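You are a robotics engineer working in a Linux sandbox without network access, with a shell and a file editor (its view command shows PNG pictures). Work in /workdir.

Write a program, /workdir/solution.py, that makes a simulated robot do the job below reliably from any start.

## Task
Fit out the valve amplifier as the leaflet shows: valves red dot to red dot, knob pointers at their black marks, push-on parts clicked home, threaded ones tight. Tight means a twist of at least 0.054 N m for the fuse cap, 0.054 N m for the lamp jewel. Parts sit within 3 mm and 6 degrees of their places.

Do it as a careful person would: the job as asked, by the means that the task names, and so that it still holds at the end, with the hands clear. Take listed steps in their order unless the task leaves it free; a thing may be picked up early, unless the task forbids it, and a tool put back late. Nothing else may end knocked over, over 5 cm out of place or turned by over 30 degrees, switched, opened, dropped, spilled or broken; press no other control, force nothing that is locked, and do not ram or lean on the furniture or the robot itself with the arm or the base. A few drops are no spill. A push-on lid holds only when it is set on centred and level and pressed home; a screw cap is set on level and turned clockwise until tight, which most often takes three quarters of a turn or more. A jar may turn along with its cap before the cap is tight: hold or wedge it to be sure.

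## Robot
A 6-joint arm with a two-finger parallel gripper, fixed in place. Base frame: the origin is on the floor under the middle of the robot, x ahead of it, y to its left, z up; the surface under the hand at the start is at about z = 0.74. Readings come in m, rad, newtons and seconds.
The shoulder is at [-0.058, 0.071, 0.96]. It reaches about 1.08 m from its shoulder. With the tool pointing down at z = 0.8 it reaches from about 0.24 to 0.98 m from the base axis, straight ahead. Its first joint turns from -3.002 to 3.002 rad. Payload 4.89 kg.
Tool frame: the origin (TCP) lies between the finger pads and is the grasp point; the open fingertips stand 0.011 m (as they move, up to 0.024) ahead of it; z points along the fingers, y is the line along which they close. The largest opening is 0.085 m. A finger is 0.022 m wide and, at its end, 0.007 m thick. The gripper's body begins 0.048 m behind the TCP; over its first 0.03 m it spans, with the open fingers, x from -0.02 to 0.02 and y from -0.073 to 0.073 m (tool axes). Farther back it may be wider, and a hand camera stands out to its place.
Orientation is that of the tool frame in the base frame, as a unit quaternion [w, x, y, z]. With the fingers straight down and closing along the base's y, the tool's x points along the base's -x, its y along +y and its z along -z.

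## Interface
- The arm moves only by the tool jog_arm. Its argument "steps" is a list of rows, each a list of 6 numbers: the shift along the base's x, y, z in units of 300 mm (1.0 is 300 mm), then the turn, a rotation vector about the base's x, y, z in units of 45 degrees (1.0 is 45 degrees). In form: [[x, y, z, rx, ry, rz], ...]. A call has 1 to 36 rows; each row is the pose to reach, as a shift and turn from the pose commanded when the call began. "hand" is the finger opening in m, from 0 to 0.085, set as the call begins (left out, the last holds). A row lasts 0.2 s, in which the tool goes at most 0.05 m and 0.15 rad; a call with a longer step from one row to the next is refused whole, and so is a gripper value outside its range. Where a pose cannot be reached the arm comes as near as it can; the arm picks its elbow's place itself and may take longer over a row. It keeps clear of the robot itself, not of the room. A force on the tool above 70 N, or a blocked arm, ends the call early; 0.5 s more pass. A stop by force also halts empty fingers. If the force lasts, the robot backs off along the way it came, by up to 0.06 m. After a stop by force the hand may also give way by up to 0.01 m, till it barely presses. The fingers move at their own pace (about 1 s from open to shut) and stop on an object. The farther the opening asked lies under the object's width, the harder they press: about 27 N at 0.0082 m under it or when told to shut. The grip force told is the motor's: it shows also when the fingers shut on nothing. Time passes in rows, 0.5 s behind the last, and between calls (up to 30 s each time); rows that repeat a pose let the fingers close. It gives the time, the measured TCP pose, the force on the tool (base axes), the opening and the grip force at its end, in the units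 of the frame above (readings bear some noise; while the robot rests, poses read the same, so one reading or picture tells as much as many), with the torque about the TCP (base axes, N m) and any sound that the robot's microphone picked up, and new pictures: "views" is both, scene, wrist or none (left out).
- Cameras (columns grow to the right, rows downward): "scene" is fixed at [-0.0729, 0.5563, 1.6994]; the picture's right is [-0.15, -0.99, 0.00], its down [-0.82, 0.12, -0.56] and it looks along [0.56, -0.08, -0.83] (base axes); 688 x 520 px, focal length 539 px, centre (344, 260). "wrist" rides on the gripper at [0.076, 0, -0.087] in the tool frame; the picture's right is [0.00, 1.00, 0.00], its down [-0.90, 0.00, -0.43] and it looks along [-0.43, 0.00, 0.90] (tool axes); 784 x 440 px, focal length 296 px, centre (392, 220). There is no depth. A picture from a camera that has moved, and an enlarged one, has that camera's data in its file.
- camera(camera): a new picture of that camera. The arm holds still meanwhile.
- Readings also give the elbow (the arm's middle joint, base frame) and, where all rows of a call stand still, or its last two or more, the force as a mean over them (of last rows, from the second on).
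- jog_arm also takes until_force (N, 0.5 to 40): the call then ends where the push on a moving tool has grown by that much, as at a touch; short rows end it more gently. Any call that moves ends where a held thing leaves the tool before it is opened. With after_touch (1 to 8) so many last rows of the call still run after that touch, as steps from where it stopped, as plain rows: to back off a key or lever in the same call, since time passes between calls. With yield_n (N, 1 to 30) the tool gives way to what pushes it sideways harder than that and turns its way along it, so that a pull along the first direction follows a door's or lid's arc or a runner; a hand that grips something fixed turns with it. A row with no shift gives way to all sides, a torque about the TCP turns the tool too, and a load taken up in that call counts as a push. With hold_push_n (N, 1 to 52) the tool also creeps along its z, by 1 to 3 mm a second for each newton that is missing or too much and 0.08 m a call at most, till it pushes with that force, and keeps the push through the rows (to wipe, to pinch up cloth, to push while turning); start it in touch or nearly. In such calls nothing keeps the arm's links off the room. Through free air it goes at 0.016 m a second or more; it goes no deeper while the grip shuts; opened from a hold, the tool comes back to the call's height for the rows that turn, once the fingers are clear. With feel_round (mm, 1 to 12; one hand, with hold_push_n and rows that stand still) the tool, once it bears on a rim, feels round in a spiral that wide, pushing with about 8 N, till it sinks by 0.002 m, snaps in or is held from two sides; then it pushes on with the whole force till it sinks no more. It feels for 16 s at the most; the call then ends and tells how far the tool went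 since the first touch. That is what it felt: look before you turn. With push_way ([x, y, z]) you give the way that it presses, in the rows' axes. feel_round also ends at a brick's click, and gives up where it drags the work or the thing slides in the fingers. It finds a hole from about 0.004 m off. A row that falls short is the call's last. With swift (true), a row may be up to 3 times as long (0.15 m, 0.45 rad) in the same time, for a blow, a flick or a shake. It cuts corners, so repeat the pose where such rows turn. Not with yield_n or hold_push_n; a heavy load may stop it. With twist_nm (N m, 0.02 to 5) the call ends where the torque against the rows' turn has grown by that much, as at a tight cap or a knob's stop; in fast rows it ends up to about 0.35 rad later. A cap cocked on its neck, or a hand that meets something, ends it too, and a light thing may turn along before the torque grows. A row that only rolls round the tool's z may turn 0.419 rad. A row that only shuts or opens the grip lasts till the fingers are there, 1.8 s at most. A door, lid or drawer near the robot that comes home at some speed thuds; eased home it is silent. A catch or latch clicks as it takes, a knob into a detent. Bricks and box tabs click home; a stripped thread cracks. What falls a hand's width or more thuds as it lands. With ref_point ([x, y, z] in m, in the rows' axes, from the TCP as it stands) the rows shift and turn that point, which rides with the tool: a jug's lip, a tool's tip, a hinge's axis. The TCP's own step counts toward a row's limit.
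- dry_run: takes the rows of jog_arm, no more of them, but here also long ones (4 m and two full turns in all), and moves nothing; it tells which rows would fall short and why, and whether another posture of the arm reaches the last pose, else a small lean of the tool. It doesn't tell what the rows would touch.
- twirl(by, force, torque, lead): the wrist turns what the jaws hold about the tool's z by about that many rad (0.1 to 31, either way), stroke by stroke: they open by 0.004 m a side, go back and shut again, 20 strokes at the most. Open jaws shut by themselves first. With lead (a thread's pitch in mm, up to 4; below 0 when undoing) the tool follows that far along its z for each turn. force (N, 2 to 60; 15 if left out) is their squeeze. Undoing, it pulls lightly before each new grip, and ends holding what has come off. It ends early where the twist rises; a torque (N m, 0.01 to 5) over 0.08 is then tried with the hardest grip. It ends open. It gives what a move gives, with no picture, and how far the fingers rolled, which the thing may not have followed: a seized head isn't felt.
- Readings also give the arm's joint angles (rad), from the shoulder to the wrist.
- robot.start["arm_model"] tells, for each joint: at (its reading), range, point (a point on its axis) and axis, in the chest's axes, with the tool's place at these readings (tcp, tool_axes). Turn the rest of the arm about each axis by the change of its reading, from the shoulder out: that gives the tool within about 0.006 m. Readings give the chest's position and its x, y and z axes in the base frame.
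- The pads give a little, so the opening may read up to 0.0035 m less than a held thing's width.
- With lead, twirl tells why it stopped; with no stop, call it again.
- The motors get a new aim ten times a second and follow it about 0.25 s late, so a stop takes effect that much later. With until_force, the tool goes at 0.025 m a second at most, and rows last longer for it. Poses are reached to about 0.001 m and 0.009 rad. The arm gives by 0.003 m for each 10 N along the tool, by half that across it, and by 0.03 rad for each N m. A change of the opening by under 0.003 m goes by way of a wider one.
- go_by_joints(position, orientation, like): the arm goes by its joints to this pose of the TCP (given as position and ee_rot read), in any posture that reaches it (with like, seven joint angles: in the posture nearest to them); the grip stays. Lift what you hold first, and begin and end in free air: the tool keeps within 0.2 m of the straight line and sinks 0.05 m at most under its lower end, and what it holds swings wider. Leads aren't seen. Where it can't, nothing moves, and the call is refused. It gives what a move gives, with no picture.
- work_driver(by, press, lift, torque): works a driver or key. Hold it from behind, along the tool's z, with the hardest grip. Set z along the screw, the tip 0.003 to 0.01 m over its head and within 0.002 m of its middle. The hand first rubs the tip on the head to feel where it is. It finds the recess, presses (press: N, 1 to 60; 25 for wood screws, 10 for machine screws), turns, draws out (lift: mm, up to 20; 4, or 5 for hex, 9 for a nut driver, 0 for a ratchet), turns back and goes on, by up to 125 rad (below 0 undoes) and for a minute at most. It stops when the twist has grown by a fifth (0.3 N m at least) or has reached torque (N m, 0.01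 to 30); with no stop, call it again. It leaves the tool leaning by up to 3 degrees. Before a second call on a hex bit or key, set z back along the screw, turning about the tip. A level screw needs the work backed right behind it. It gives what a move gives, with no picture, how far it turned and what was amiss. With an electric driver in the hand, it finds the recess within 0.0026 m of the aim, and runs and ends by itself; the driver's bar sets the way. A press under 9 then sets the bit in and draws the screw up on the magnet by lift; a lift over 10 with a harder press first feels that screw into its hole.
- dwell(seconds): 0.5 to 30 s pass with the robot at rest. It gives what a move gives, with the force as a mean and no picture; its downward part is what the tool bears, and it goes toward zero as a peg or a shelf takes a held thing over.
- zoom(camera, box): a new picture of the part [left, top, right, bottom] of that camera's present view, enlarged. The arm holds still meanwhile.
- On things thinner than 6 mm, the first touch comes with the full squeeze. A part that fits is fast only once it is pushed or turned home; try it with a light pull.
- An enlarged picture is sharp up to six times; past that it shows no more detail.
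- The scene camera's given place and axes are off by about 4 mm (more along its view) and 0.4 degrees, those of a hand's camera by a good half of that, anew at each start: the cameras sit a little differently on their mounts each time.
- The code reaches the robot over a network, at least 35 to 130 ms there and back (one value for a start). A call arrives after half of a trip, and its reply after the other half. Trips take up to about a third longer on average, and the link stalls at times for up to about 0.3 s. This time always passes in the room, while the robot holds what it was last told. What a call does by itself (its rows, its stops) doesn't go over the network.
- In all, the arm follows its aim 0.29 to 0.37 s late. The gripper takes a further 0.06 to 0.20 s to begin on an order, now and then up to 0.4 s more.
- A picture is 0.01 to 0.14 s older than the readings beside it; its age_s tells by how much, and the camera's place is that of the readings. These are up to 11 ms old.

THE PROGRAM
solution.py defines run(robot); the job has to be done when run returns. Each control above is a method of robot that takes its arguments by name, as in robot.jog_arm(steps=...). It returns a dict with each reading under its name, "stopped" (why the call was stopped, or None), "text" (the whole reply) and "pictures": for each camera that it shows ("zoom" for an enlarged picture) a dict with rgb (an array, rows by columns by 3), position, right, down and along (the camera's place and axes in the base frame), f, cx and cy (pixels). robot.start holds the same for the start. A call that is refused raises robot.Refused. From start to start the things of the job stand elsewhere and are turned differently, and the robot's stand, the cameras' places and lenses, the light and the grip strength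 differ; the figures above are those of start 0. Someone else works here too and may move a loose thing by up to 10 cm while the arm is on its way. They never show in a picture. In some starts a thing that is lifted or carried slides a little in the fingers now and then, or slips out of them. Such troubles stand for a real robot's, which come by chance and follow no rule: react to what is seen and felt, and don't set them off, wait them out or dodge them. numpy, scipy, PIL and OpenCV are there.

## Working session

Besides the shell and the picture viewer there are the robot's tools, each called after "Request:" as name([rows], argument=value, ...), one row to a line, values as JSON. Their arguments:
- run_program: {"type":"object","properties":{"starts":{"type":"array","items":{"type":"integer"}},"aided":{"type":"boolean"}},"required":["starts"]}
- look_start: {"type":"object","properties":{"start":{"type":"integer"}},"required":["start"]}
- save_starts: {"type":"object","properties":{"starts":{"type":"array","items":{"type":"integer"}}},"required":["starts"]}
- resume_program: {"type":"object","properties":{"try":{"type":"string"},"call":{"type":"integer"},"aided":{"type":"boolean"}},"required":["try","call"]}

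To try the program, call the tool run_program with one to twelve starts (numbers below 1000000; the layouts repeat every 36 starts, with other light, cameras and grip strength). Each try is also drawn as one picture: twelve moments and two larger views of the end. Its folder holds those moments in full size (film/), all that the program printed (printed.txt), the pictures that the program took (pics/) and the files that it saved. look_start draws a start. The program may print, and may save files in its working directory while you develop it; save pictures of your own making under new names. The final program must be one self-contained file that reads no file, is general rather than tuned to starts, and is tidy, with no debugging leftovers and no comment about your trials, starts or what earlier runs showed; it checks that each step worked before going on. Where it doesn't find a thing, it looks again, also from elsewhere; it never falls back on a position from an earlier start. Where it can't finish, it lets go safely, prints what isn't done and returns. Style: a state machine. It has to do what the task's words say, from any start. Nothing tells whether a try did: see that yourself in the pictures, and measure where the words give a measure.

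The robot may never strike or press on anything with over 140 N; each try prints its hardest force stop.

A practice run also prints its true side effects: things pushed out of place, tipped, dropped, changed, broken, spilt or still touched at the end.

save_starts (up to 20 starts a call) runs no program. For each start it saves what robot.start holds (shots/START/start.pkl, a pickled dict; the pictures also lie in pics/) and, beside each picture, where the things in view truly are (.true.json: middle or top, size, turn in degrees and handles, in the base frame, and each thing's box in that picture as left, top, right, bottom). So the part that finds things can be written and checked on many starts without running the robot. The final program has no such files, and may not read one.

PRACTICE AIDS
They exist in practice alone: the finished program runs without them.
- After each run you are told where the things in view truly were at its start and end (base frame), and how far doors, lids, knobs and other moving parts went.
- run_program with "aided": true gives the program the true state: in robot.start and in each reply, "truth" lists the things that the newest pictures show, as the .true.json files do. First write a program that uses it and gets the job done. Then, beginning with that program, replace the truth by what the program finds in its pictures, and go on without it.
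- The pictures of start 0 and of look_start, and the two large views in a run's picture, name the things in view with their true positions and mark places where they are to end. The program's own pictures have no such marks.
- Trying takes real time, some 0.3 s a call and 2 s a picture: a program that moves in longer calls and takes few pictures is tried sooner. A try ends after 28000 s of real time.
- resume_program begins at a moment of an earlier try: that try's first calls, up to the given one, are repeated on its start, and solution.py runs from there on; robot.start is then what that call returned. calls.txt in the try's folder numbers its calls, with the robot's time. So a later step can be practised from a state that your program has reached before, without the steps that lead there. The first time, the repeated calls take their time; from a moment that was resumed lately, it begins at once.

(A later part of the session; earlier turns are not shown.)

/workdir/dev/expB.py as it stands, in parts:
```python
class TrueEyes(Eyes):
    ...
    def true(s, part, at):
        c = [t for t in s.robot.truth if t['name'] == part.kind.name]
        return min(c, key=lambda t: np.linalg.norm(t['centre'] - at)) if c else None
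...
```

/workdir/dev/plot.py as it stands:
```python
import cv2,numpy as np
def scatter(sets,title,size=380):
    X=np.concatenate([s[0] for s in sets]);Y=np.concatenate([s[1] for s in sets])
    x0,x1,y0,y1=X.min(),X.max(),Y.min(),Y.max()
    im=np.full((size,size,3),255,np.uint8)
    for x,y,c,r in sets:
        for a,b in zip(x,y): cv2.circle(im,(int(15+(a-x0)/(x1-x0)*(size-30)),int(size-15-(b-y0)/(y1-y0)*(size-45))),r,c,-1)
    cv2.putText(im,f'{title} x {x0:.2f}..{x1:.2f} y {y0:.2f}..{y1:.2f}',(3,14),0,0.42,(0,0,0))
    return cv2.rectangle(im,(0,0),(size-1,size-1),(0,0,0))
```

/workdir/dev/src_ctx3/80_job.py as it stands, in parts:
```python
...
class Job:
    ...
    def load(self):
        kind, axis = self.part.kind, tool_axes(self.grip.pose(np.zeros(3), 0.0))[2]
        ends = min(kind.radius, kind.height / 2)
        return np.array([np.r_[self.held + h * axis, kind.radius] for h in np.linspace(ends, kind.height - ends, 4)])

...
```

```bash
cd /workdir; for s in 236 247; do echo == $s; head -c 3500 runs/020_start$s/log.txt; echo; head -c 2500 runs/020_start$s/calls.txt; done; cat dev/layout.py dev/plan_test.py
```

```text
== 236
STATE find_bench None t 0 call 0
TROUBLE there is no clear place to look from
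STATE recover None t 21.3 call 13
STATE find_bench None t 21.3 call 13
TROUBLE there is no clear place to look from
STATE recover None t 43.6 call 24
STATE find_bench None t 43.6 call 24
TROUBLE there is no clear place to look from
STATE recover None t 65.5 call 35
STATE find_bench None t 65.5 call 35
TROUBLE there is no clear place to look from
STATE recover None t 87.6 call 46
STATE find_bench None t 87.6 call 46
TROUBLE the chassis was not found
STATE give_up None t 117.5 call 63

1 2.0 s jog_arm
2 4.8 s jog_arm
3 4.9 s camera
4 6.9 s jog_arm
5 7.0 s camera
6 9.7 s jog_arm
7 9.8 s camera
8 14.6 s jog_arm
9 14.7 s zoom
10 16.4 s jog_arm
11 16.6 s zoom
12 21.3 s jog_arm
13 21.4 s zoom
14 25.0 s jog_arm
15 28.9 s jog_arm
16 29.1 s camera
17 31.1 s jog_arm
18 31.2 s camera
19 33.8 s jog_arm
20 33.9 s camera
21 38.7 s jog_arm
22 38.8 s zoom
23 43.6 s jog_arm
24 43.7 s zoom
25 47.0 s jog_arm
26 51.0 s jog_arm
27 51.1 s camera
28 53.1 s jog_arm
29 53.2 s camera
30 55.8 s jog_arm
31 56.0 s camera
32 60.7 s jog_arm
33 60.8 s zoom
34 65.5 s jog_arm
35 65.6 s zoom
36 68.9 s jog_arm
37 72.9 s jog_arm
38 73.0 s camera
39 75.0 s jog_arm
40 75.2 s camera
41 77.8 s jog_arm
42 77.9 s camera
43 82.7 s jog_arm
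44 82.8 s zoom
45 87.6 s jog_arm
46 87.7 s zoom
47 91.3 s jog_arm
48 95.3 s jog_arm
49 95.5 s camera
50 97.5 s jog_arm
51 97.6 s camera
52 100.2 s jog_arm
53 100.3 s camera
54 105.7 s jog_arm
55 105.8 s zoom
56 107.5 s jog_arm
57 107.7 s zoom
58 111.4 s jog_arm
59 111.5 s zoom
60 115.4 s jog_arm
61 115.5 s zoom
62 117.5 s jog_arm
63 117.6 s zoom
64 120.5 s jog_arm
== 247
STATE find_bench None t 0 call 0
   call 6 t 10.2 overview out of reach, approached as far as the arm can: row 7 (row 7: joint 6 at its end (1 is at the shoulder); short by 0.003 m and 0.175 rad)
   call 8 t 14.6 overview out of reach, approached as far as the arm can: row 4 (row 4: joint 6 at its end (1 is at the shoulder); short by 0.013 m and 0.035 rad)
   call 9 t 15.5 overview out of reach, approached as far as the arm can: row 1 (row 1: joint 6 at its end (1 is at the shoulder); short by 0.018 m and 0.087 rad)
TROUBLE row 1 steps farther than a row can; nothing moved
STATE recover None t 15.5 call 9
STATE find_bench None t 15.5 call 9
   call 10 t 16.8 overview out of reach, approached as far as the arm can: row 1 (row 1: joint 6 at its end (1 is at the shoulder); short by 0.012 m and 0.035 rad)
   call 15 t 22.5 overview out of reach, approached as far as the arm can: row 7 (row 7: joint 4, 6 at its end (1 is at the shoulder); short by 0.003 m and 0.175 rad)
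   call 17 t 27.0 overview out of reach, approached as far as the arm can: row 4 (row 4: joint 3, 6 at its end (1 is at the shoulder); short by 0.019 m and 0.052 rad)
   call 18 t 27.9 overview out of reach, approached as far as the arm can: row 1 (row 1: joint 6 at its end (1 is at the shoulder); short by 0.016 m and 0.105 rad)
   call 19 t 28.9 overview out of reach, approached as far as the arm can: row 1 (row 1: joint 3, 6 at its end (1 is at the shoulder); short by 0.019 m and 0.14 rad)
   call 20 t 29.8 overview out of reach, approached as far as the arm can: row 1 (row 1: joint 6 at its end (1 is at the shoulder); short by 0.017 m and 0.087 rad)
   call 21 t 30.7 overview out of reach, approached as far as the arm can: row 1 (row 1: joint 3, 6 at its end (1 is at the shoulder); short by 0.018 m and 0.14 rad)
   call 22 t 31.6 overview out of reach, approached as far as the arm can: row 1 (row 1: joint 6 at its end (1 is at the shoulder); short by 0.018 m and 0.07 rad)
   call 23 t 32.6 overview out of reach, approached as far as the arm can: row 1 (row 1: joint 3, 6 at its end (1 is at the shoulder); short by 0.019 m and 0.14 rad)
   call 24 t 33.6 overview out of reach, approached as far as the arm can: row 1 (row 1: joint 6 at its end (1 is at the shoulder); short by 0.017 m and 0.07 rad)
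TROUBLE the hand could not get to its place
STATE recover None t 33.6 call 24
STATE find_bench None t 33.6 call 24
   call 30 t 39.6 overview out of reach, approached as far as the arm can: row 2 (row 2: joint 4 at its end (1 is at the shoulder); short by 0.001 m and 0.07 rad)
   call 32 t 43.9 overview out of reach, approached as far as the arm can: row 4 (row 4: joint 3 at its end (1 is at the shoulder); short by 0.019 m and 0.087 rad)
TROUBLE row 1 steps farther than a row can; nothing moved
STATE recover None t 43.9 call 32
STATE find_bench None t 43.9 call 32
TROUBLE row 1 steps farther than a row can; nothing moved
STATE recover None t 43.9 call 32
STATE find_bench None t 43.9 call 32
TROUBLE row 1 steps farther than a row can; nothing moved
STATE give_up None t 43.9 call 32
TROUBLE row 1 steps farther than a row can; nothing moved

1 3.2 s jog_arm
2 6.0 s jog_arm
3 6.0 s camera
4 8.0 s jog_arm
5 8.0 s camera
6 10.2 s jog_arm
7 10.2 s camera
8 14.6 s jog_arm
9 15.5 s jog_arm
10 16.8 s jog_arm
11 18.3 s jog_arm
12 18.4 s camera
13 20.3 s jog_arm
14 20.3 s camera
15 22.5 s jog_arm
16 22.5 s camera
17 27.0 s jog_arm
18 27.9 s jog_arm
19 28.9 s jog_arm
20 29.8 s jog_arm
21 30.7 s jog_arm
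22 31.6 s jog_arm
23 32.6 s jog_arm
24 33.6 s jog_arm
25 35.1 s jog_arm
26 36.4 s jog_arm
27 36.5 s camera
28 38.4 s jog_arm
29 38.5 s camera
30 39.6 s jog_arm
31 39.7 s camera
32 43.9 s jog_arm
import json,pickle,numpy as np,sys
sys.path.insert(0,'/workdir')
from solution import *
TABLES=pickle.load(open('/workdir/dev/tables.pkl','rb'))
KINDS={k.name:k for k in (SMALL,SHIELD,OUTPUT,RECTIFIER,FUSE,CAP,JEWEL,KNOB)}
def things(s):
    th={}
    for c in ('scene','wrist'):
        for t in json.load(open(f'/workdir/shots/{s}/pics/000_{c}.true.json'))['things']:
            th[(t['name'],tuple(t['centre']))]=t
    return list(th.values())
def part_of(t):
    k=KINDS[t['name']]; c=np.array(t['centre']); y=np.radians(t['yaw'])
    if t['tilt']>20: return Part(k,c-heading(y-np.pi/2)*k.height/2,heading(y-np.pi/2))
    foot=np.r_[c[:2],t['foot_top_z'][0]]
    if k is KNOB: foot=foot-0.0024*heading(y+np.pi/2)
    return Part(k,foot,yaw=y)
def world(s):
    st=pickle.load(open(f'/workdir/shots/{s}/start.pkl','rb'))
    w=World(Kinematics(st)); cx,cy,_,_,ang=TABLES[s]
    yaw=np.radians(round(ang/45)*45)
    if heading(yaw)[:2]@[cx-0.06,cy]<0: yaw+=np.pi
    w.table=Frame(np.array([cx,cy,0.74]),yaw); w.table_half=np.array([0.3,0.55])
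    w.easel=Frame(w.table.world((0.18,0.27),0.74),yaw)
    for t in things(s):
        c=np.array(t['centre']); y=np.radians(t['yaw'])
        if t['name']=='amplifier chassis': w.chassis=Frame(c,y)
        elif t['name']=='valve holder': w.holders.append(Frame(c,y+np.pi/2))
        elif t['name']=='leaflet': w.easel=Frame(c,y+np.pi/2)
        else: w.parts.append(part_of(t))
    return w
from layout import *
import time
def load_of(part,pose):
    s=part.spheres(); return np.c_[(s[:,:3]-pose[:3])@tool_axes(pose),s[:,3]]
for s in map(int,sys.argv[1:]):
    w=world(s); P=Planner(w); out=[]; t0=time.time(); rng=np.random.default_rng(s)
    at=P.viewpoint(w.chassis.origin,0.4,UP,0,0.04,0.1); minc=1
    def go(goal,opening,what,skip=(),load=None):
        global at,minc
        if goal is None: out.append('NOVIEW:'+what); return
        t=time.time(); r=P.route(at,goal,opening,skip,load)
        if r is None: out.append('NOROUTE:'+what)
        else:
            c=w.path_clearance([w.kinematics.unwound(at)[0],*r],opening,skip,load)
            if c<0.003: out.append('tight:%s:%.1f'%(what,c*1000))
        if time.time()-t>2: out.append('slow:%s:%.0f'%(what,time.time()-t))
        at=goal
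    def look(target,d,dirn=UP): go(P.viewpoint(target,d,unit(dirn),at[3],0.04,0.1),0.04,'look')
    for kind,xy in STEPS:
        fitted=Part(kind,w.chassis.world(xy,DECK_Z+kind.seat),UP,w.chassis.yaw,True)
        look(w.chassis.world((-0.005,-0.03),DECK_Z),0.3,UP+0.25*heading(w.chassis.yaw-np.pi/2))
        c=[p for p in w.parts if p.kind is kind and not p.fitted]
        tag=kind.name.split()[0][:2]+kind.name.split()[1][:1]
        if not c: out.append('('+tag+')'); w.parts.append(fitted); continue
        p=min(c,key=lambda part: (not part.upright, np.linalg.norm(part.foot - fitted.foot)))
        for k in range(5):
            look(p.foot+p.axis*kind.height if p.upright else p.middle,0.2)
            t=P.next_transfer(p,fitted)
            if t is None: out.append(tag+':NOPLAN'); w.parts.remove(p); w.parts.append(fitted); break
            # rigid consistency
            a=(p.foot-t.pick[:3])@tool_axes(t.pick); b=(t.result.foot-t.place[:3])@tool_axes(t.place); assert abs(a-b).max()<1e-6,(a,b)
            assert abs(p.axis@tool_axes(t.pick)-t.result.axis@tool_axes(t.place)).max()<1e-6
            go(raised(t.pick,rise_for(p)),t.width+P.slack,'hover'+tag)
            go(raised(t.place,rise_for(t.result)),t.width,'carry'+tag,(p,),load_of(p,t.pick))
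            if not t.result.fitted: out.append(tag+(':stage' if p.upright else ':stand' if t.result.upright else ':FLAT'))
            elif t.pick[4] or t.width!=kind.width: out.append(tag+':%d'%round(np.degrees(t.pick[4]))+('L' if t.width!=kind.width else ''))
            was=p; w.parts.remove(p); p=t.result; w.parts.append(p)
            if p.fitted: break
            if not was.upright: p.yaw=rng.uniform(0,7)
        else: out.append('LOOP')
        if kind.keyed: look(fitted.foot+kind.height*UP,0.2)
    print(s,'%.0fs'%(time.time()-t0),' '.join(out),flush=True)
```

```bash
cd /workdir; for s in 231 232 242 228; do echo == $s; grep -n -B22 -A12 TROUBLE runs/020_start$s/log.txt | cut -c1-260 | grep -v "found \|quality"; done
```

```text
== 231
293-   hover [112.3448] [155.5543]
294-gripped [0.6504, 0.368, 0.5072] 0.0177 [-0.17, -0.24, 0.3]
295-STATE carry fuse cap t 704.0 call 334
296-STATE enter fuse cap t 708.9 call 335
297-  steer [-0.3549, 0.602, -21.1999]
298-  steer [-0.1551, -0.0986, 0.2002]
299-   call 337 t 715.7 enter stopped in row 20: the force on the tool changed by as much as was asked
300-  lowered [0.0047, 0.0533, 0.6069] 
301-   call 338 t 733.0 enter the tool went since the first touch: [-0.0008, -0.0002, 0.0]
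302-  felt False [-0.469, 0.0223, 0.1911] [0.54, 0.13, 3.14] 
303-STATE tighten fuse cap t 733.0 call 338
304-window 1.62 1.17
305-  stroke 1.62 [3.8642, 0.8169, 33.7] [6.3, -0.8, 0.7] [0.02, -0.1, 0.02] False
306-  stroke 4.41 [6.6642, 0.7169, 33.0] [17.3, 1.2, 0.5] [0.01, -0.33, 0.0] False
307-  stroke 7.2 [6.3642, 0.7169, 33.3] [17.3, -0.6, 0.5] [-0.01, -0.32, -0.01] False
308-  stroke 9.99 [6.8642, 0.8169, 32.8] [18.7, -0.1, -1.2] [0.0, -0.34, 0.0] False
309-  stroke 12.78 [6.7642, 0.8169, 33.0] [18.4, 0.2, -0.1] [0.1, -0.33, 0.03] False
310-  stroke 15.57 [6.4642, 0.8169, 32.6] [15.1, -1.7, -0.6] [-0.05, -0.32, -0.01] False
311-  stroke 18.36 [6.2642, 0.8169, 32.8] [15.4, -1.0, 0.5] [0.07, -0.27, 0.0] False
312-  stroke 21.15 [7.2642, 1.0169, 32.8] [17.5, -0.4, 0.2] [0.06, -0.38, 0.02] False
313-  stroke 23.94 [6.9642, 1.0169, 32.5] [18.2, -1.3, -0.1] [0.09, -0.36, 0.05] False
314-  stroke 26.73 [6.7642, 1.0169, 32.8] [17.3, -0.7, 0.0] [0.1, -0.34, 0.04] False
315:TROUBLE the fuse cap does not get tight
316-STATE recover fuse cap t 856.2 call 379
317-   call 381 t 858.2 recover stopped in row 3: the force on the tool changed by as much as was asked
318-STATE measure fuse cap t 862.0 call 383
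320-STATE plan fuse cap t 863.7 call 385
321-plan True True slack 0.01 [0.6148, -0.3304, 0.8459, -1.6585, 0.0] [0.6148, -0.3304, 0.8459, -1.6585, 0.0]
322-STATE pick fuse cap t 863.7 call 385
323-   hover [0.0] [0.0]
324-gripped [-0.2358, -0.1831, 0.4139] 0.0176 [1.69, -0.17, 0.35]
325-STATE tighten fuse cap t 873.2 call 390
326-window 1.11 1.02
327-  stroke 27.84 [-0.3358, 0.1169, 31.2] [-0.5, 0.0, 2.4] [-0.01, 0.03, 0.0] False
== 232
246-STATE enter glass fuse t 606.1 call 290
247-  steer [-1.3156, -0.5009, -21.2005]
248-  steer [0.584, -0.6994, 0.2995]
249-  steer [0.384, 1.2006, 0.3995]
250-   call 294 t 613.8 enter stopped in row 5: the force on the tool changed by as much as was asked
251-  lowered [0.3018, -0.2774, 20.9002] 
252-   call 295 t 619.1 enter the tool went since the first touch: [-0.0003, 0.0, -0.0208] | stopped in row 3: it sank and bears again, or is held from two sides; the commanded pose is now the measured one
253-  felt True [-0.184, -0.1006, -0.1995] [-0.75, 0.2, 1.41] 
254-   call 296 t 620.4 enter stopped in row 3: the force on the tool changed by as much as was asked
255-  lowered [-0.184, -0.1006, -0.1995] 
256-   call 297 t 621.5 enter stopped in row 3: the force on the tool changed by as much as was asked
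257-STATE release glass fuse t 621.5 call 297
258-STATE next_step glass fuse t 624.4 call 299
259-STATE choose glass fuse t 624.4 call 299
260-   chassis [[-0.0313, 0.1187], [0.0495, 0.0826], [0.1291, 0.0932]]
261-STATE measure fuse cap t 626.3 call 301
263-STATE plan fuse cap t 630.0 call 303
264-plan True True slack 0.01 [0.3138, -0.4039, 0.7709, 0.0, 0.0] [0.5552, -0.33, 0.8459, 7.1209, 0.0]
265-STATE pick fuse cap t 630.0 call 303
266-   hover [179.4257] [179.4257]
267-gripped [0.7686, 0.2281, 0.2139] 0.0002 [0.1, -0.05, -0.12]
268:TROUBLE the fuse cap is not between the fingers
269-STATE recover fuse cap t 644.6 call 310
270-STATE choose fuse cap t 648.8 call 312
271-   chassis [[-0.135, -0.1108], [-0.129, -0.0821], [-0.1195, -0.0651], [-0.1389, -0.0049]]
277-survey 24 2 5 5
278-STATE measure fuse cap t 730.3 call 363
280-STATE plan fuse cap t 744.9 call 365
== 242
372-  steer [0.315, -1.0506, 0.3978]
373-  steer [-0.085, -0.0506, -0.5022]
374-   call 475 t 1086.4 enter stopped in row 10: the force on the tool changed by as much as was asked
375-  lowered [-0.1606, 0.5237, 8.6063] 
376-   call 476 t 1089.0 enter the tool went since the first touch: [0.0, -0.0007, -0.0083] | heard: snap | stopped in row 3: it sank and bears again, or is held from two sides; the commanded pose is now the measured one
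377-  felt True [-0.0333, -0.0219, 0.104] [-0.55, -1.13, 4.51] heard: snap
378-STATE release pointer knob t 1089.0 call 476
379-STATE verify pointer knob t 1092.2 call 478
381-verify pointer knob [-0.05, -0.2, 0.0] 0.4821
382-STATE next_step pointer knob t 1094.5 call 480
383-STATE choose pointer knob t 1094.5 call 480
384-   chassis [[0.1814, -0.0479], [0.1694, -0.0614], [0.1494, -0.0838], [0.1144, -0.118]]
385-STATE measure pointer knob t 1097.4 call 482
387-STATE plan pointer knob t 1102.7 call 484
388-plan True True slack 0.01 [0.8956, 0.1963, 0.7711, 5.3599, 0.2793] [0.6448, 0.574, 0.8321, 2.1977, 0.2793]
389-STATE pick pointer knob t 1102.7 call 484
390-   hover [337.4513] [375.7069]
391-gripped [0.4334, 0.6186, -0.5946] 0.012 [0.13, -0.41, 0.18]
392-STATE carry pointer knob t 1122.9 call 492
393-   call 493 t 1125.0 carry stopped in row 8: the held thing left the tool; the commanded pose is now the measured one
394:TROUBLE the pointer knob could not be carried
395-STATE recover pointer knob t 1125.0 call 493
396-STATE choose pointer knob t 1130.1 call 496
397-   chassis [[0.0582, -0.0617], [0.0547, -0.0703], [0.0455, -0.0937], [0.0121, -0.1335]]
400-survey 24 2 2 2
401-STATE measure pointer knob t 1248.8 call 554
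403-STATE plan pointer knob t 1265.1 call 556
404-plan True True slack 0.01 [0.8773, 0.2158, 0.7703, 5.2691, 0.1396] [0.6431, 0.5764, 0.8313, 2.1977, 0.1396]
405-STATE pick pointer knob t 1265.1 call 556
406-   hover [386.2679] [388.9204]
== 228
317-STATE carry pointer knob t 929.1 call 414
318-STATE enter pointer knob t 937.3 call 416
319-  steer [0.0044, 0.6587, -22.7006]
320-  steer [-0.1956, -0.4413, 0.2994]
321-  steer [0.1044, 0.2587, 0.3994]
322-   call 419 t 944.6 enter stopped in row 15: the force on the tool changed by as much as was asked
323-  lowered [-0.1044, 0.1413, 2.5006] 
324-   call 420 t 946.3 enter the tool went since the first touch: [-0.0002, -0.0004, -0.0008] | heard: snap | stopped in row 3: it sank and bears again, or is held from two sides; the commanded pose is now the measured one
325-  felt True [-0.231, -0.2178, 0.1007] [-0.97, -3.5, 4.49] heard: snap
326-STATE release pointer knob t 946.3 call 420
327-STATE verify pointer knob t 949.0 call 422
329-verify pointer knob [-0.1, 0.25, 0.0] -0.0432
330-STATE next_step pointer knob t 950.9 call 424
331-STATE choose pointer knob t 950.9 call 424
332-   chassis [[-0.2841, -0.1076], [-0.2749, -0.1432], [-0.2788, -0.1907], [-0.2915, -0.2069]]
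333-STATE measure pointer knob t 953.7 call 426
335-STATE plan pointer knob t 958.8 call 428
336-plan True True slack 0.01 [0.8577, 0.4729, 0.7711, 4.948, -0.2793] [0.4021, 0.4397, 0.8321, 0.8647, -0.2793]
337-STATE pick pointer knob t 958.8 call 428
338-   hover [-397.7928] [397.7928]
339:TROUBLE the pointer knob is no longer in its place
340-STATE recover pointer knob t 971.8 call 431
341-STATE choose pointer knob t 974.8 call 432
342-   chassis [[-0.0808, 0.0454], [-0.1062, -0.0048], [-0.1563, -0.0751], [-0.1981, -0.1231]]
345-survey 24 2 2 2
346-STATE measure pointer knob t 1090.5 call 488
348-STATE plan pointer knob t 1103.8 call 490
349-plan False True slack 0.01 [0.8492, 0.5533, 0.7692, 4.9934, -0.8378] [0.7723, 0.1756, 0.7692, 7.4368, -0.8378]
350-STATE pick pointer knob t 1103.8 call 490
351-   hover [373.6332] [392.0691]
```

```bash
cd /workdir; python3 - <<'E'
import pickle,numpy as np
np.set_printoptions(precision=3,suppress=True,linewidth=200)
for s in range(36):
    st=pickle.load(open(f'shots/{s}/start.pkl','rb'))
    print(s,np.array(st['position']),np.array(st['ee_rot']),np.array(st['joint angles']),np.array(st['chest position']))
print(st['arm_model'])
E
sed -n 325,345p runs/020_start231/log.txt; ls runs/020_start247; cat runs/020_start247/printed.txt
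```

```text
0 [0.179 0.458 1.056] [0. 0. 1. 0.] [ 1.028 -0.068  0.     1.859  1.791  1.571  1.028] [0.   0.   0.96]
1 [ 0.405 -0.182  1.111] [-0.001  0.     1.    -0.001] [-0.836 -0.3    0.     1.902  1.604  1.573 -0.838] [ 0.   -0.    0.96]
2 [0.555 0.075 1.064] [0. 0. 1. 0.] [-0.119 -0.003  0.     1.778  1.775  1.571 -0.119] [-0.   -0.    0.96]
3 [ 0.357 -0.314  1.118] [ 0.    -0.001  1.    -0.001] [-1.127 -0.19   0.     1.806  1.616  1.571 -1.129] [0.   0.   0.96]
4 [ 0.569 -0.162  1.105] [0. 0. 1. 0.] [-0.562  0.063  0.     1.604  1.667  1.571 -0.562] [ 0.   -0.    0.96]
5 [ 0.415 -0.217  1.074] [-0.002  0.     1.    -0.001] [-0.874 -0.222  0.     1.943  1.721  1.574 -0.873] [-0.    0.    0.96]
6 [0.18  0.605 1.013] [0. 0. 1. 0.] [1.155 0.3   0.    1.557 1.857 1.571 1.155] [-0.   -0.    0.96]
7 [0.387 0.317 1.092] [0. 0. 1. 0.] [ 0.471 -0.127  0.     1.82   1.693  1.571  0.471] [-0.   -0.    0.96]
8 [ 0.393 -0.19   1.044] [-0.001  0.     1.    -0.001] [-0.874 -0.297  0.     2.073  1.777  1.574 -0.873] [-0.    0.    0.96]
9 [ 0.558 -0.052  1.112] [0. 0. 1. 0.] [-0.377 -0.019  0.     1.669  1.649  1.571 -0.377] [-0.    0.    0.96]
10 [ 0.646 -0.002  1.041] [0. 0. 1. 0.] [-0.234  0.213  0.     1.595  1.81   1.571 -0.234] [ 0.   -0.    0.96]
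11 [ 0.182 -0.517  1.054] [0. 0. 1. 0.] [-1.595  0.075  0.     1.723  1.798  1.571 -1.593] [-0.   -0.    0.96]
12 [ 0.544 -0.079  1.113] [0. 0. 1. 0.] [-0.44  -0.045  0.     1.691  1.648  1.571 -0.44 ] [-0.    0.    0.96]
13 [0.076 0.555 1.11 ] [0. 0. 1. 0.] [1.299 0.113 0.    1.534 1.648 1.571 1.299] [-0.    0.    0.96]
14 [0.298 0.368 1.098] [0. 0. 1. 0.] [ 0.686 -0.173  0.     1.841  1.669  1.571  0.686] [-0.   -0.    0.96]
15 [ 0.283 -0.544  1.099] [0. 0. 1. 0.] [-1.41   0.194  0.     1.468  1.663  1.571 -1.41 ] [ 0.   -0.    0.96]
16 [ 0.337 -0.481  1.014] [0. 0. 1. 0.] [-1.292  0.157  0.     1.735  1.892  1.571 -1.292] [0.   0.   0.96]
17 [0.484 0.373 1.022] [0. 0. 1. 0.] [0.482 0.175 0.    1.693 1.866 1.571 0.482] [0.   0.   0.96]
18 [ 0.611 -0.039  1.097] [0. 0. 1. 0.] [-0.316  0.108  0.     1.576  1.684  1.571 -0.316] [0.   0.   0.96]
19 [ 0.571 -0.269  1.026] [0. 0. 1. 0.] [-0.719  0.201  0.     1.651  1.852  1.571 -0.719] [ 0.   -0.    0.96]
20 [ 0.542 -0.303  1.068] [0. 0. 1. 0.] [-0.799  0.161  0.     1.588  1.749  1.571 -0.799] [ 0.   -0.    0.96]
21 [ 0.364 -0.299  1.052] [0. 0. 1. 0.] [-1.098 -0.185  0.     1.97   1.785  1.571 -1.098] [-0.   -0.    0.96]
22 [ 0.415 -0.356  1.111] [0. 0. 1. 0.] [-1.058 -0.014  0.     1.667  1.653  1.571 -1.058] [-0.    0.    0.96]
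23 [ 0.556 -0.128  1.113] [0. 0. 1. 0.] [-0.517  0.009  0.     1.639  1.649  1.571 -0.517] [ 0.   -0.    0.96]
24 [0.543 0.14  1.015] [0. 0. 1. 0.] [0.012 0.031 0.    1.869 1.901 1.571 0.012] [-0.    0.    0.96]
25 [0.437 0.178 1.08 ] [0. 0. 1. 0.] [ 0.115 -0.223  0.     1.927  1.703  1.571  0.113] [-0.    0.    0.96]
26 [ 0.625 -0.059  1.046] [0. 0. 1. 0.] [-0.342  0.166  0.     1.639  1.806  1.571 -0.342] [ 0.   -0.    0.96]
27 [0.554 0.131 1.06 ] [0.    0.001 1.    0.   ] [-0.005  0.024  0.     1.758  1.782  1.571 -0.005] [-0.   -0.    0.96]
28 [ 0.595 -0.038  1.113] [0. 0. 1. 0.] [-0.323  0.066  0.     1.578  1.646  1.571 -0.325] [0.   0.   0.96]
29 [0.571 0.026 1.029] [0. 0. 1. 0.] [-0.215  0.045  0.     1.82   1.864  1.571 -0.215] [ 0.   -0.    0.96]
30 [0.32  0.391 1.094] [0. 0. 1. 0.] [ 0.693 -0.094  0.     1.785  1.691  1.571  0.693] [ 0.   -0.    0.96]
31 [ 0.325 -0.306  1.042] [ 0.    -0.001  1.    -0.001] [-1.194 -0.237  0.     2.037  1.801  1.573 -1.196] [-0.   -0.    0.96]
32 [0.387 0.243 1.071] [0.001 0.    1.    0.   ] [ 0.304 -0.246  0.     1.969  1.724  1.571  0.304] [0.   0.   0.96]
33 [0.549 0.113 1.061] [ 0.    -0.001  1.     0.   ] [-0.044  0.     0.     1.782  1.782  1.571 -0.044] [0.   0.   0.96]
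34 [0.561 0.288 1.045] [0.001 0.    1.    0.   ] [0.288 0.192 0.    1.611 1.805 1.571 0.288] [0.   0.   0.96]
35 [ 0.147 -0.415  1.11 ] [0. 0. 1. 0.] [-1.684 -0.211  0.     1.841  1.63   1.571 -1.684] [-0.    0.    0.96]
{'at': [-1.68477, -0.21101, 0.0, 1.8415, 1.63049, 1.5708, -1.68512], 'range': [[-2.96706, 2.96706], [-1.65806, 1.95477], [0.0, 0.0], [0.03491, 2.86234], [-1.15192, 4.76475], [-2.96706, 2.96706], [-3.05433, 3.05433]], 'point': [[0.06, 0.0, 0.0], [0.1971, -0.0157, 0.0], [0.1971, -0.0157, 0.0], [0.0771, 0.0876, 0.4156], [0.0326, -0.3011, 0.3922], [0.1587, -0.3156, 0.3922], [0.1473, -0.4149, 0.2921]], 'axis': [[0.0, 0.0, 1.0], [0.9935, -0.1138, 0.0], [0.0, 0.0, 0.0], [0.9935, -0.1138, 0.0], [-0.9935, 0.1138, 0.0], [0.1138, 0.9935, 0.0001], [0.0, 0.0001, -1.0]], 'slides': [False, False, False, False, False, False, False], 'tcp': [0.1474, -0.4149, 0.1501], 'tool_axes': [[-1.0, -0.0002, 0.0], [-0.0002, 1.0, 0.0001], [0.0, 0.0001, -1.0]]}
STATE tighten fuse cap t 873.2 call 390
window 1.11 1.02
  stroke 27.84 [-0.3358, 0.1169, 31.2] [-0.5, 0.0, 2.4] [-0.01, 0.03, 0.0] False
   call 396 t 884.9 tighten stopped in row 6: the torque grew by the amount asked; the commanded pose is now the measured one
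  stroke 28.4941 [-0.0358, 0.1169, 29.9] [0.4, 0.1, 0.1] [-0.03, -0.01, -0.06] True
  twists [0.1134, 0.0831, 0.1808, 0.1902, 0.0895]
STATE release fuse cap t 896.4 call 404
STATE next_step fuse cap t 898.9 call 406
STATE choose fuse cap t 898.9 call 406
   chassis [[-0.2439, -0.2232], [-0.1629, -0.2005], [-0.1471, -0.1757], [-0.1698, -0.1885]]
   found pointer knob [0.6653, -0.7198, 0.74] False 1963.0623 1963.0623
   found pointer knob [0.6066, -0.6837, 0.74] False 1911.072 1911.072
   found pointer knob [0.5524, -0.7295, 0.74] False 1217.5889 1217.5889
   found lamp jewel [0.552, -0.6715, 0.74] False 896.8045 433.7871
survey 23 2 4 4
STATE measure lamp jewel t 993.0 call 457
   quality lamp jewel 0.8077999949455261 0.0
STATE plan lamp jewel t 1007.0 call 459
plan True True slack 0.01 [0.5523, -0.6713, 0.7668, 0.0, 0.0] [0.5401, -0.3369, 0.8321, -1.1349, 0.0]
STATE pick lamp jewel t 1007.0 call 459
   hover [145.6318] [78.9775]
calls.txt
film
film.png
log.txt
pics
printed.txt
rec.pkl
solution.py
Trouble: row 1 steps farther than a row can; nothing moved
Trouble: the hand could not get to its place
Trouble: row 1 steps farther than a row can; nothing moved
Trouble: row 1 steps farther than a row can; nothing moved
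Trouble: row 1 steps farther than a row can; nothing moved
Trouble: row 1 steps farther than a row can; nothing moved
Not done: small valve
Not done: small valve
Not done: small valve
Not done: valve shield
Not done: valve shield
Not done: valve shield
Not done: output valve
Not done: output valve
Not done: rectifier valve
Not done: glass fuse
Not done: fuse cap
Not done: lamp jewel
Not done: pointer knob
Not done: pointer knob
Not done: pointer knob
```

```bash
cd /workdir; cat dev/t_over.py; cat dev/t_dry5.py | head -60; cat dev/fake.py
```

```text
from load import *
np.set_printoptions(precision=3,suppress=True,linewidth=170)
kin=Kinematics.__new__(Kinematics); kin.barred=[]
for r in runs('01[4-7]*'):
    vs=r.views('overview')[:3]; kin.shoulder=base=r.base
    t=find_table(vs,base); d=find_deck(vs,*t); e=find_easel(vs,*t)
    pts=level_grid(t[0],t[1],4*MM,DECK_Z)
    mid=t[0].origin-base; a=bearing(mid); place=base+heading(a)*np.clip(np.hypot(*mid[:2])-0.2,0.5,0.65); place[2]=TABLE_Z+0.52
    ok=kin.solve(np.array([np.r_[place,a+u,v] for u,v in ((0,0),(.5,.35),(-.5,.35))]),1)[0]
    print(r.path[-8:],r.gains,t[1],round(np.degrees(t[0].yaw),1),t[0].local(e.origin),r.chassis.local(d) if hasattr(r,'chassis') else d,ok)
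from load import *
from plot import scatter
from scipy.optimize import minimize
import re,collections
np.set_printoptions(precision=3,suppress=True,linewidth=170)
kin=Kinematics.__new__(Kinematics); kin.barred=[]
bad=[];good=[];last=[];why=collections.Counter()
for f in glob.glob('/workdir/runs/01[89]*/dry.pkl'):
    d=pickle.load(open(f,'rb')); kin.shoulder=S=d['S']
    for poses,t in d['out']:
        if t.startswith('every'): n=36; why['ok']+=1
        elif t.startswith('REF'): why[t[:60]]+=1; continue
        else:
            n=int(re.search(r'row (\d+)',t)[1])-1; w=re.search(r'\(row \d+: ([^;]*)',t)[1]; why[w,n<7]+=1
            if 'body' in w and n>6: bad.append(poses[n]); last.append(poses[n-1])
        good+=list(poses[6:n])
bad,good,last=map(np.array,(bad,good,last))
rad=lambda p:np.linalg.norm((p-S)[...,:2],axis=-1)
def links(P):
    ok,roll,pts=kin.solve(P); centre=pts[:,1]; end=pts[:,4]; elbow=end+(pts[:,6]-end)/0.2
    j1=bearing(centre-S)-np.arcsin(np.minimum(1,0.134/rad(centre))); A=heading(j1); Lf=np.cross(UP,A); ax=tool_axes(P)
    return dict(j1=j1,A=A,L=Lf,centre=centre,end=end,elbow=elbow,span=np.linalg.norm(end-S,axis=1),P=P,along=np.sum((end-S)*A,1),pts=pts,z=ax[...,2],cam=P[:,:3]+ax@np.array([0.08,0,-0.1]),ax=ax)
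G,B,LG=links(good),links(bad),links(last)
def seg(p,a,b):
    d=b-a; t=np.clip(np.sum((p-a)*d,-1)/np.maximum(np.sum(d*d,-1),1e-9),0,1); return np.linalg.norm(a+t[...,None]*d-p,axis=-1)
def mast(k,p):
    f=lambda a,b:seg(p,a[:,:2],b[:,:2])
    return np.stack([f(S+0.138*k['L'],k['elbow']+0.138*k['L']),f(k['elbow'],k['end']),f(k['elbow'],k['elbow']+0.138*k['L']),f(k['end'],k['end']+0.134*k['L']),f(k['centre'],k['P'][:,:3]),f(k['cam'],k['cam'])],1)
if __name__=='__main__':
    print(why,len(bad))
    sel=(B['span']>0.22)&(rad(B['centre'])>0.32)&(rad(bad[:,:3])>0.3)
    Bs={k:v[sel] for k,v in B.items()}; Ls={k:v[sel] for k,v in LG.items()}; print(sel.sum())
    Gs={k:v[(G['j1']<-1.5)|(G['j1']>0.5)] for k,v in G.items()}
    def cost(x):
        b=(mast(Bs,x[:2])-x[2:]).min(1); g=(mast(Gs,x[:2])-x[2:]).min(1)
        return np.sum(np.minimum(np.maximum(b,0),0.02))+np.sum(np.maximum(-g,0))
    best=min((minimize(cost,np.r_[x,y,0.09,0.06,0.07,0.09,0.07,0.05],method='Nelder-Mead',options=dict(maxfev=1200)) for x,y in ((-.05,-.15),(-.07,-.17))),key=lambda r:r.fun)
    x=best.x; print(x,best.fun)
    b=mast(Bs,x[:2])-x[2:]; print(np.percentile(b.min(1),[0,5,25,50,75,90,95,99,100]),np.bincount(b.argmin(1))); g=(mast(Gs,x[:2])-x[2:]).min(1); print(g.min(),(g<0).sum())
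    for i in np.flatnonzero(b.min(1)>0.008): print(Bs['P'][i],round(Bs['j1'][i],2),Bs['elbow'][i],Bs['end'][i],b[i])
    sheet([scatter([(Ls['j1'],Ls[k] if k=='along' else Ls[k][:,2],(0,170,0),2),(Bs['j1'],Bs[k] if k=='along' else Bs[k][:,2],(255,0,0),2)],k,500) for k in ('along','end','elbow')],3)
# smoke test: kinematic fake robot that stops with no pictures; only checks that the module imports and Job constructs
import pickle,sys; sys.path.insert(0,'/workdir'); import os; os.chdir('/tmp')
import solution
st=pickle.load(open('/workdir/shots/0/start.pkl','rb'))
class R: start=st; Refused=KeyError
j=solution.Job(solution.Rec(R())); print('ok')
```

```bash
cd /workdir; ls runs/020_start247/pics | head -20; python3 - <<'E'
import cv2,numpy as np,glob,json
fs=sorted(glob.glob('runs/020_start247/pics/*.png'))[:5]
print(fs)
for f in fs: print(json.load(open(f[:-4]+'.json')))
ims=[cv2.resize(cv2.imread(f),(640,400)) for f in fs]+[np.zeros((400,640,3),np.uint8)]
cv2.imwrite('view/a.png',np.vstack([np.hstack(ims[:3]),np.hstack(ims[3:6])]))
E
```

```text
000_scene.json
000_scene.png
000_wrist.json
000_wrist.png
004_wrist.json
004_wrist.png
006_wrist.json
006_wrist.png
008_wrist.json
008_wrist.png
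015_wrist.json
015_wrist.png
018_wrist.json
018_wrist.png
020_wrist.json
020_wrist.png
033_wrist.json
033_wrist.png
036_wrist.json
036_wrist.png
['runs/020_start247/pics/000_scene.png', 'runs/020_start247/pics/000_wrist.png', 'runs/020_start247/pics/004_wrist.png', 'runs/020_start247/pics/006_wrist.png', 'runs/020_start247/pics/008_wrist.png']
{'position': [0.6046, 0.2393, 1.6147], 'right': [-0.9652, 0.2615, 0.0], 'down': [0.1906, 0.7035, -0.6847], 'along': [-0.179, -0.6609, -0.7288], 'f': 557.6, 'cx': 344.0, 'cy': 260.0, 'age_s': 0.06}
{'position': [-0.1347, -0.5573, 1.2099], 'right': [-0.0008, 1.0, 0.001], 'down': [0.9027, 0.0004, 0.4303], 'along': [0.4303, 0.0013, -0.9027], 'f': 296.1, 'cx': 392.0, 'cy': 220.0, 'age_s': 0.026}
{'position': [0.2584, -0.3754, 1.3465], 'right': [0.8851, 0.4653, -0.0], 'down': [0.4201, -0.7991, 0.43], 'along': [0.2001, -0.3807, -0.9028], 'f': 296.1, 'cx': 392.0, 'cy': 220.0, 'age_s': 0.049}
{'position': [0.2091, -0.3866, 1.3148], 'right': [0.5525, 0.8336, 0.0004], 'down': [0.5841, -0.3875, 0.7131], 'along': [0.5946, -0.3938, -0.701], 'f': 296.1, 'cx': 392.0, 'cy': 220.0, 'age_s': 0.048}
{'position': [0.2627, -0.3456, 1.3144], 'right': [0.9613, 0.2758, 0.0029], 'down': [0.1906, -0.6722, 0.7153], 'along': [0.1992, -0.6871, -0.6988], 'f': 296.1, 'cx': 392.0, 'cy': 220.0, 'age_s': 0.025}
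```

View /workdir/view/a.png

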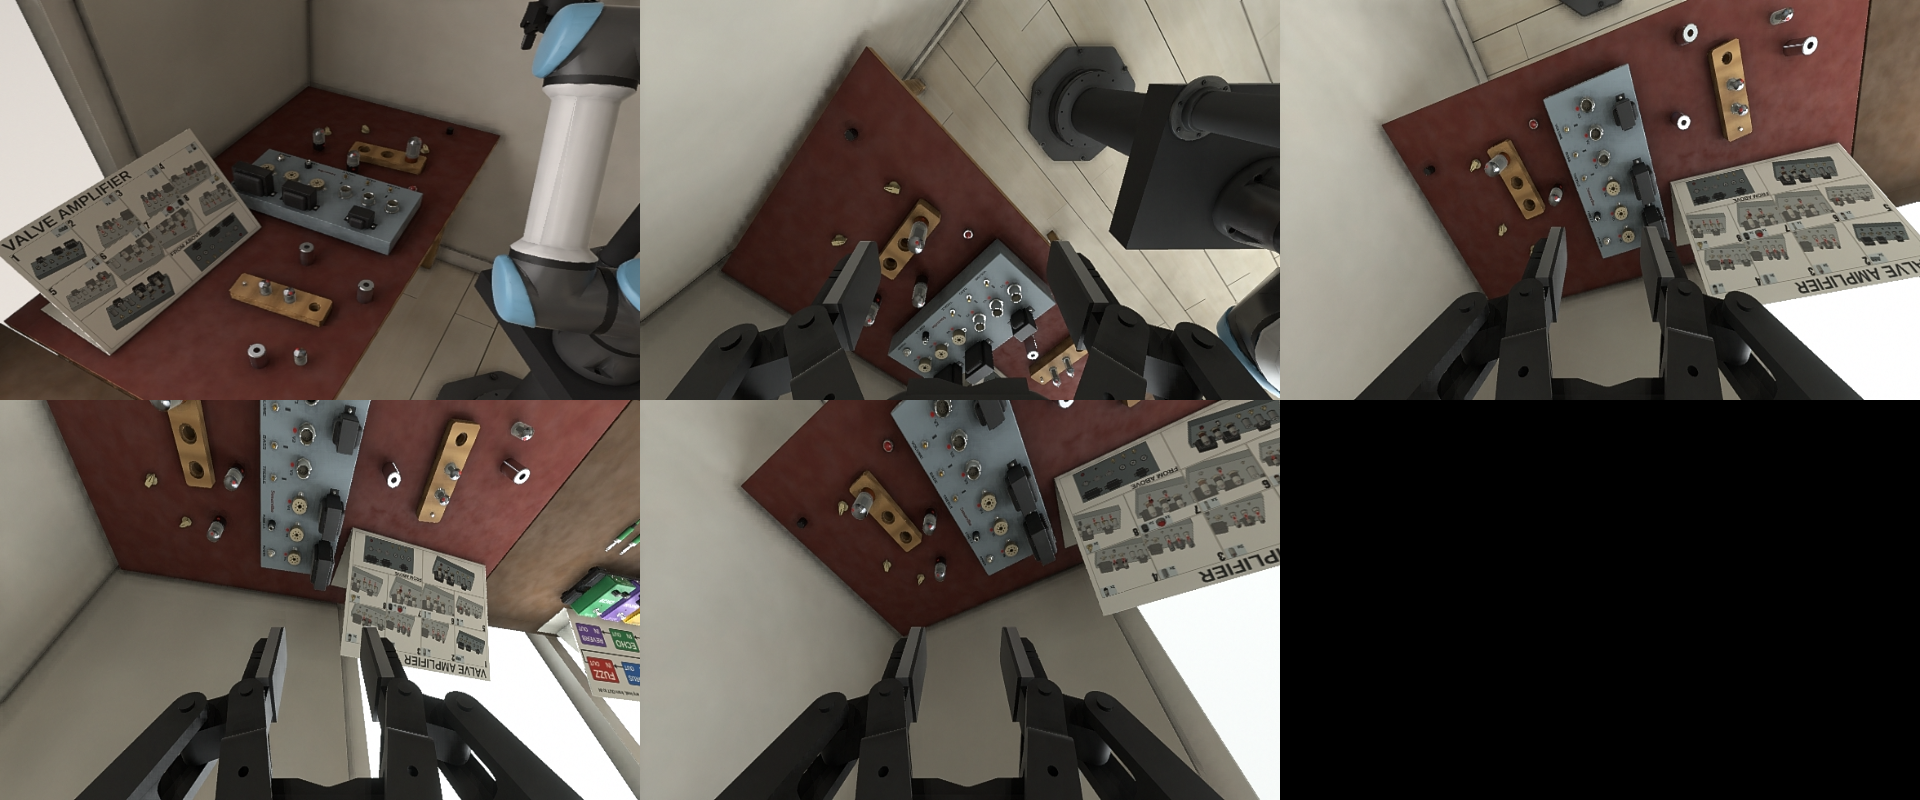

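Request:
save_starts(starts=[247,236,283,319,355,391,299,335,371,303,339,375,304,340,310,346,323,359,291,327])

```text
shots/247: start.pkl, pics/000_scene.true.json, pics/000_wrist.true.json
shots/236: start.pkl, pics/000_scene.true.json, pics/000_wrist.true.json
shots/283: start.pkl, pics/000_scene.true.json, pics/000_wrist.true.json
shots/319: start.pkl, pics/000_scene.true.json, pics/000_wrist.true.json
shots/355: start.pkl, pics/000_scene.true.json, pics/000_wrist.true.json
shots/391: start.pkl, pics/000_scene.true.json, pics/000_wrist.true.json
shots/299: start.pkl, pics/000_scene.true.json, pics/000_wrist.true.json
shots/335: start.pkl, pics/000_scene.true.json, pics/000_wrist.true.json
shots/371: start.pkl, pics/000_scene.true.json, pics/000_wrist.true.json
shots/303: start.pkl, pics/000_scene.true.json, pics/000_wrist.true.json
shots/339: start.pkl, pics/000_scene.true.json, pics/000_wrist.true.json
shots/375: start.pkl, pics/000_scene.true.json, pics/000_wrist.true.json
shots/304: start.pkl, pics/000_scene.true.json, pics/000_wrist.true.json
shots/340: start.pkl, pics/000_scene.true.json, pics/000_wrist.true.json
shots/310: start.pkl, pics/000_scene.true.json, pics/000_wrist.true.json
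shots/346: start.pkl, pics/000_scene.true.json, pics/000_wrist.true.json
shots/323: start.pkl, pics/000_scene.true.json, pics/000_wrist.true.json
shots/359: start.pkl, pics/000_scene.true.json, pics/000_wrist.true.json
shots/291: start.pkl, pics/000_scene.true.json, pics/000_wrist.true.json
shots/327: start.pkl, pics/000_scene.true.json, pics/000_wrist.true.json
```

```bash
cd /workdir; python3 - <<'E'
import pickle,numpy as np,json
np.set_printoptions(precision=3,suppress=True,linewidth=200)
for s in sorted([247, 236, 283, 319, 355, 391, 299, 335, 371, 303, 339, 375, 304, 340, 310, 346, 323, 359, 291, 327,31,11,15,16,22,35,3,20],key=lambda s:(s%36,s)):
    st=pickle.load(open(f'shots/{s}/start.pkl','rb'))
    ch=[t for t in json.load(open(f'shots/{s}/pics/000_scene.true.json'))['things'] if 'chassis' in t['name']]
    print(s%36,s,np.array(st['position']),np.array(st['ee_rot']),np.array(st['joint angles']),ch and (ch[0]['centre'],ch[0]['yaw']))
E
```

```text
3 3 [ 0.357 -0.314  1.118] [ 0.    -0.001  1.    -0.001] [-1.127 -0.19   0.     1.806  1.616  1.571 -1.129] ([0.396, -0.52, 0.805], -138.0)
3 291 [ 0.364 -0.241  1.073] [0. 0. 1. 0.] [-1.025 -0.298  0.     2.     1.703  1.571 -1.025] ([0.396, -0.52, 0.805], -138.0)
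3 327 [ 0.17  -0.415  1.121] [ 0.     0.     1.    -0.001] [-1.628 -0.199  0.     1.806  1.609  1.571 -1.628] ([0.396, -0.52, 0.805], -138.0)
11 11 [ 0.182 -0.517  1.054] [0. 0. 1. 0.] [-1.595  0.075  0.     1.723  1.798  1.571 -1.593] ([0.444, -0.414, 0.805], -140.0)
11 299 [ 0.536 -0.333  1.074] [0. 0. 1. 0.] [-0.843  0.185  0.     1.543  1.728  1.571 -0.843] ([0.444, -0.413, 0.805], -140.0)
11 335 [ 0.56  -0.016  1.12 ] [0.001 0.    1.    0.   ] [-0.304 -0.024  0.     1.651  1.628  1.571 -0.304] ([0.444, -0.413, 0.805], -140.0)
11 371 [ 0.463 -0.147  1.08 ] [0. 0. 1. 0.] [-0.667 -0.192  0.     1.902  1.712  1.571 -0.667] ([0.444, -0.413, 0.805], -140.0)
15 15 [ 0.283 -0.544  1.099] [0. 0. 1. 0.] [-1.41   0.194  0.     1.468  1.663  1.571 -1.41 ] ([0.695, -0.391, 0.805], -175.0)
15 303 [ 0.474 -0.219  1.078] [ 0.     0.     1.    -0.001] [-0.775 -0.089  0.     1.824  1.735  1.573 -0.775] ([0.695, -0.391, 0.805], -175.0)
15 339 [ 0.304 -0.331  1.042] [0. 0. 1. 0.] [-1.265 -0.218  0.     2.023  1.805  1.571 -1.265] ([0.695, -0.391, 0.805], -175.0)
15 375 [ 0.18  -0.582  1.051] [0. 0. 1. 0.] [-1.595  0.227  0.     1.553  1.778  1.571 -1.595] ([0.695, -0.391, 0.805], -175.0)
16 16 [ 0.337 -0.481  1.014] [0. 0. 1. 0.] [-1.292  0.157  0.     1.735  1.892  1.571 -1.292] ([0.547, -0.431, 0.805], 128.0)
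16 304 [ 0.432 -0.364  1.109] [0. 0. 1. 0.] [-1.035  0.03   0.     1.627  1.656  1.571 -1.035] ([0.547, -0.431, 0.805], 128.0)
16 340 [ 0.506 -0.132  1.076] [0. 0. 1. 0.] [-0.579 -0.096  0.     1.834  1.738  1.571 -0.579] ([0.547, -0.431, 0.805], 128.0)
20 20 [ 0.542 -0.303  1.068] [0. 0. 1. 0.] [-0.799  0.161  0.     1.588  1.749  1.571 -0.799] ([0.272, -0.375, 0.805], -113.0)
20 236 [ 0.269 -0.454  1.107] [0. 0. 1. 0.] [-1.41  -0.021  0.     1.684  1.663  1.571 -1.41 ] ([0.272, -0.375, 0.805], -113.0)
22 22 [ 0.415 -0.356  1.111] [0. 0. 1. 0.] [-1.058 -0.014  0.     1.667  1.653  1.571 -1.058] ([0.836, -0.26, 0.805], 2.0)
22 310 [0.552 0.09  1.017] [0.    0.001 1.    0.   ] [-0.091  0.024  0.     1.873  1.897  1.571 -0.089] ([0.836, -0.261, 0.805], 2.0)
22 346 [0.54  0.188 1.039] [0. 0. 1. 0.] [0.112 0.047 0.    1.789 1.836 1.571 0.112] ([0.836, -0.26, 0.805], 2.0)
31 31 [ 0.325 -0.306  1.042] [ 0.    -0.001  1.    -0.001] [-1.194 -0.237  0.     2.037  1.801  1.573 -1.196] ([0.38, -0.543, 0.805], -43.0)
31 247 [-0.059 -0.557  1.124] [0. 0. 1. 0.] [-2.019  0.688  0.     0.686  4.513 -1.571  1.122] ([0.38, -0.543, 0.805], -43.0)
31 283 [ 0.307 -0.462  1.119] [0. 0. 1. 0.] [-1.339  0.035  0.     1.595  1.632  1.571 -1.339] ([0.38, -0.543, 0.805], -43.0)
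31 319 [ 0.404 -0.282  1.113] [0. 0. 1. 0.] [-0.993 -0.157  0.     1.791  1.634  1.571 -0.993] ([0.38, -0.543, 0.805], -43.0)
31 355 [ 0.292 -0.451  1.093] [0. 0. 1. 0.] [-1.365  0.     0.     1.698  1.7    1.571 -1.365] ([0.38, -0.543, 0.805], -43.0)
31 391 [ 0.324 -0.332  1.028] [ 0.    -0.001  1.    -0.001] [-1.22  -0.176  0.     2.026  1.852  1.573 -1.222] ([0.38, -0.543, 0.805], -43.0)
35 35 [ 0.147 -0.415  1.11 ] [0. 0. 1. 0.] [-1.684 -0.211  0.     1.841  1.63   1.571 -1.684] ([0.513, -0.359, 0.805], -131.0)
35 323 [ 0.224 -0.53   1.015] [0. 0. 1. 0.] [-1.515  0.157  0.     1.731  1.888  1.571 -1.515] ([0.513, -0.359, 0.805], -131.0)
35 359 [ 0.07  -0.484  1.031] [0. 0. 1. 0.] [-1.831 -0.026  0.     1.885  1.859  1.571 -1.829] ([0.513, -0.359, 0.805], -131.0)
```

```bash
cd /workdir
cat > solution.py <<'E'
import numpy as np
def run(robot):
    st=robot.start
    p=np.array(st['position']); goal=np.array([0.293,-0.442,1.26])
    r=robot.jog_arm(steps=[list((goal-p)*k/12/0.3)+[0,0,0] for k in range(1,13)],views='none')
    print(r['joint angles'])
    for like in ([-1.35,0,0,1.3,1.3,1.571,-1.35],):
        try:
            r=robot.go_by_joints(position=r['position'],orientation=r['ee_rot'],like=like)
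            print(r['text'])
        except robot.Refused as e: print('refused',e)
    r=robot.jog_arm(steps=[[0,0,-0.1,0,0,0]],views='none'); print(r['text'])
E
```

```text
(no output)
```

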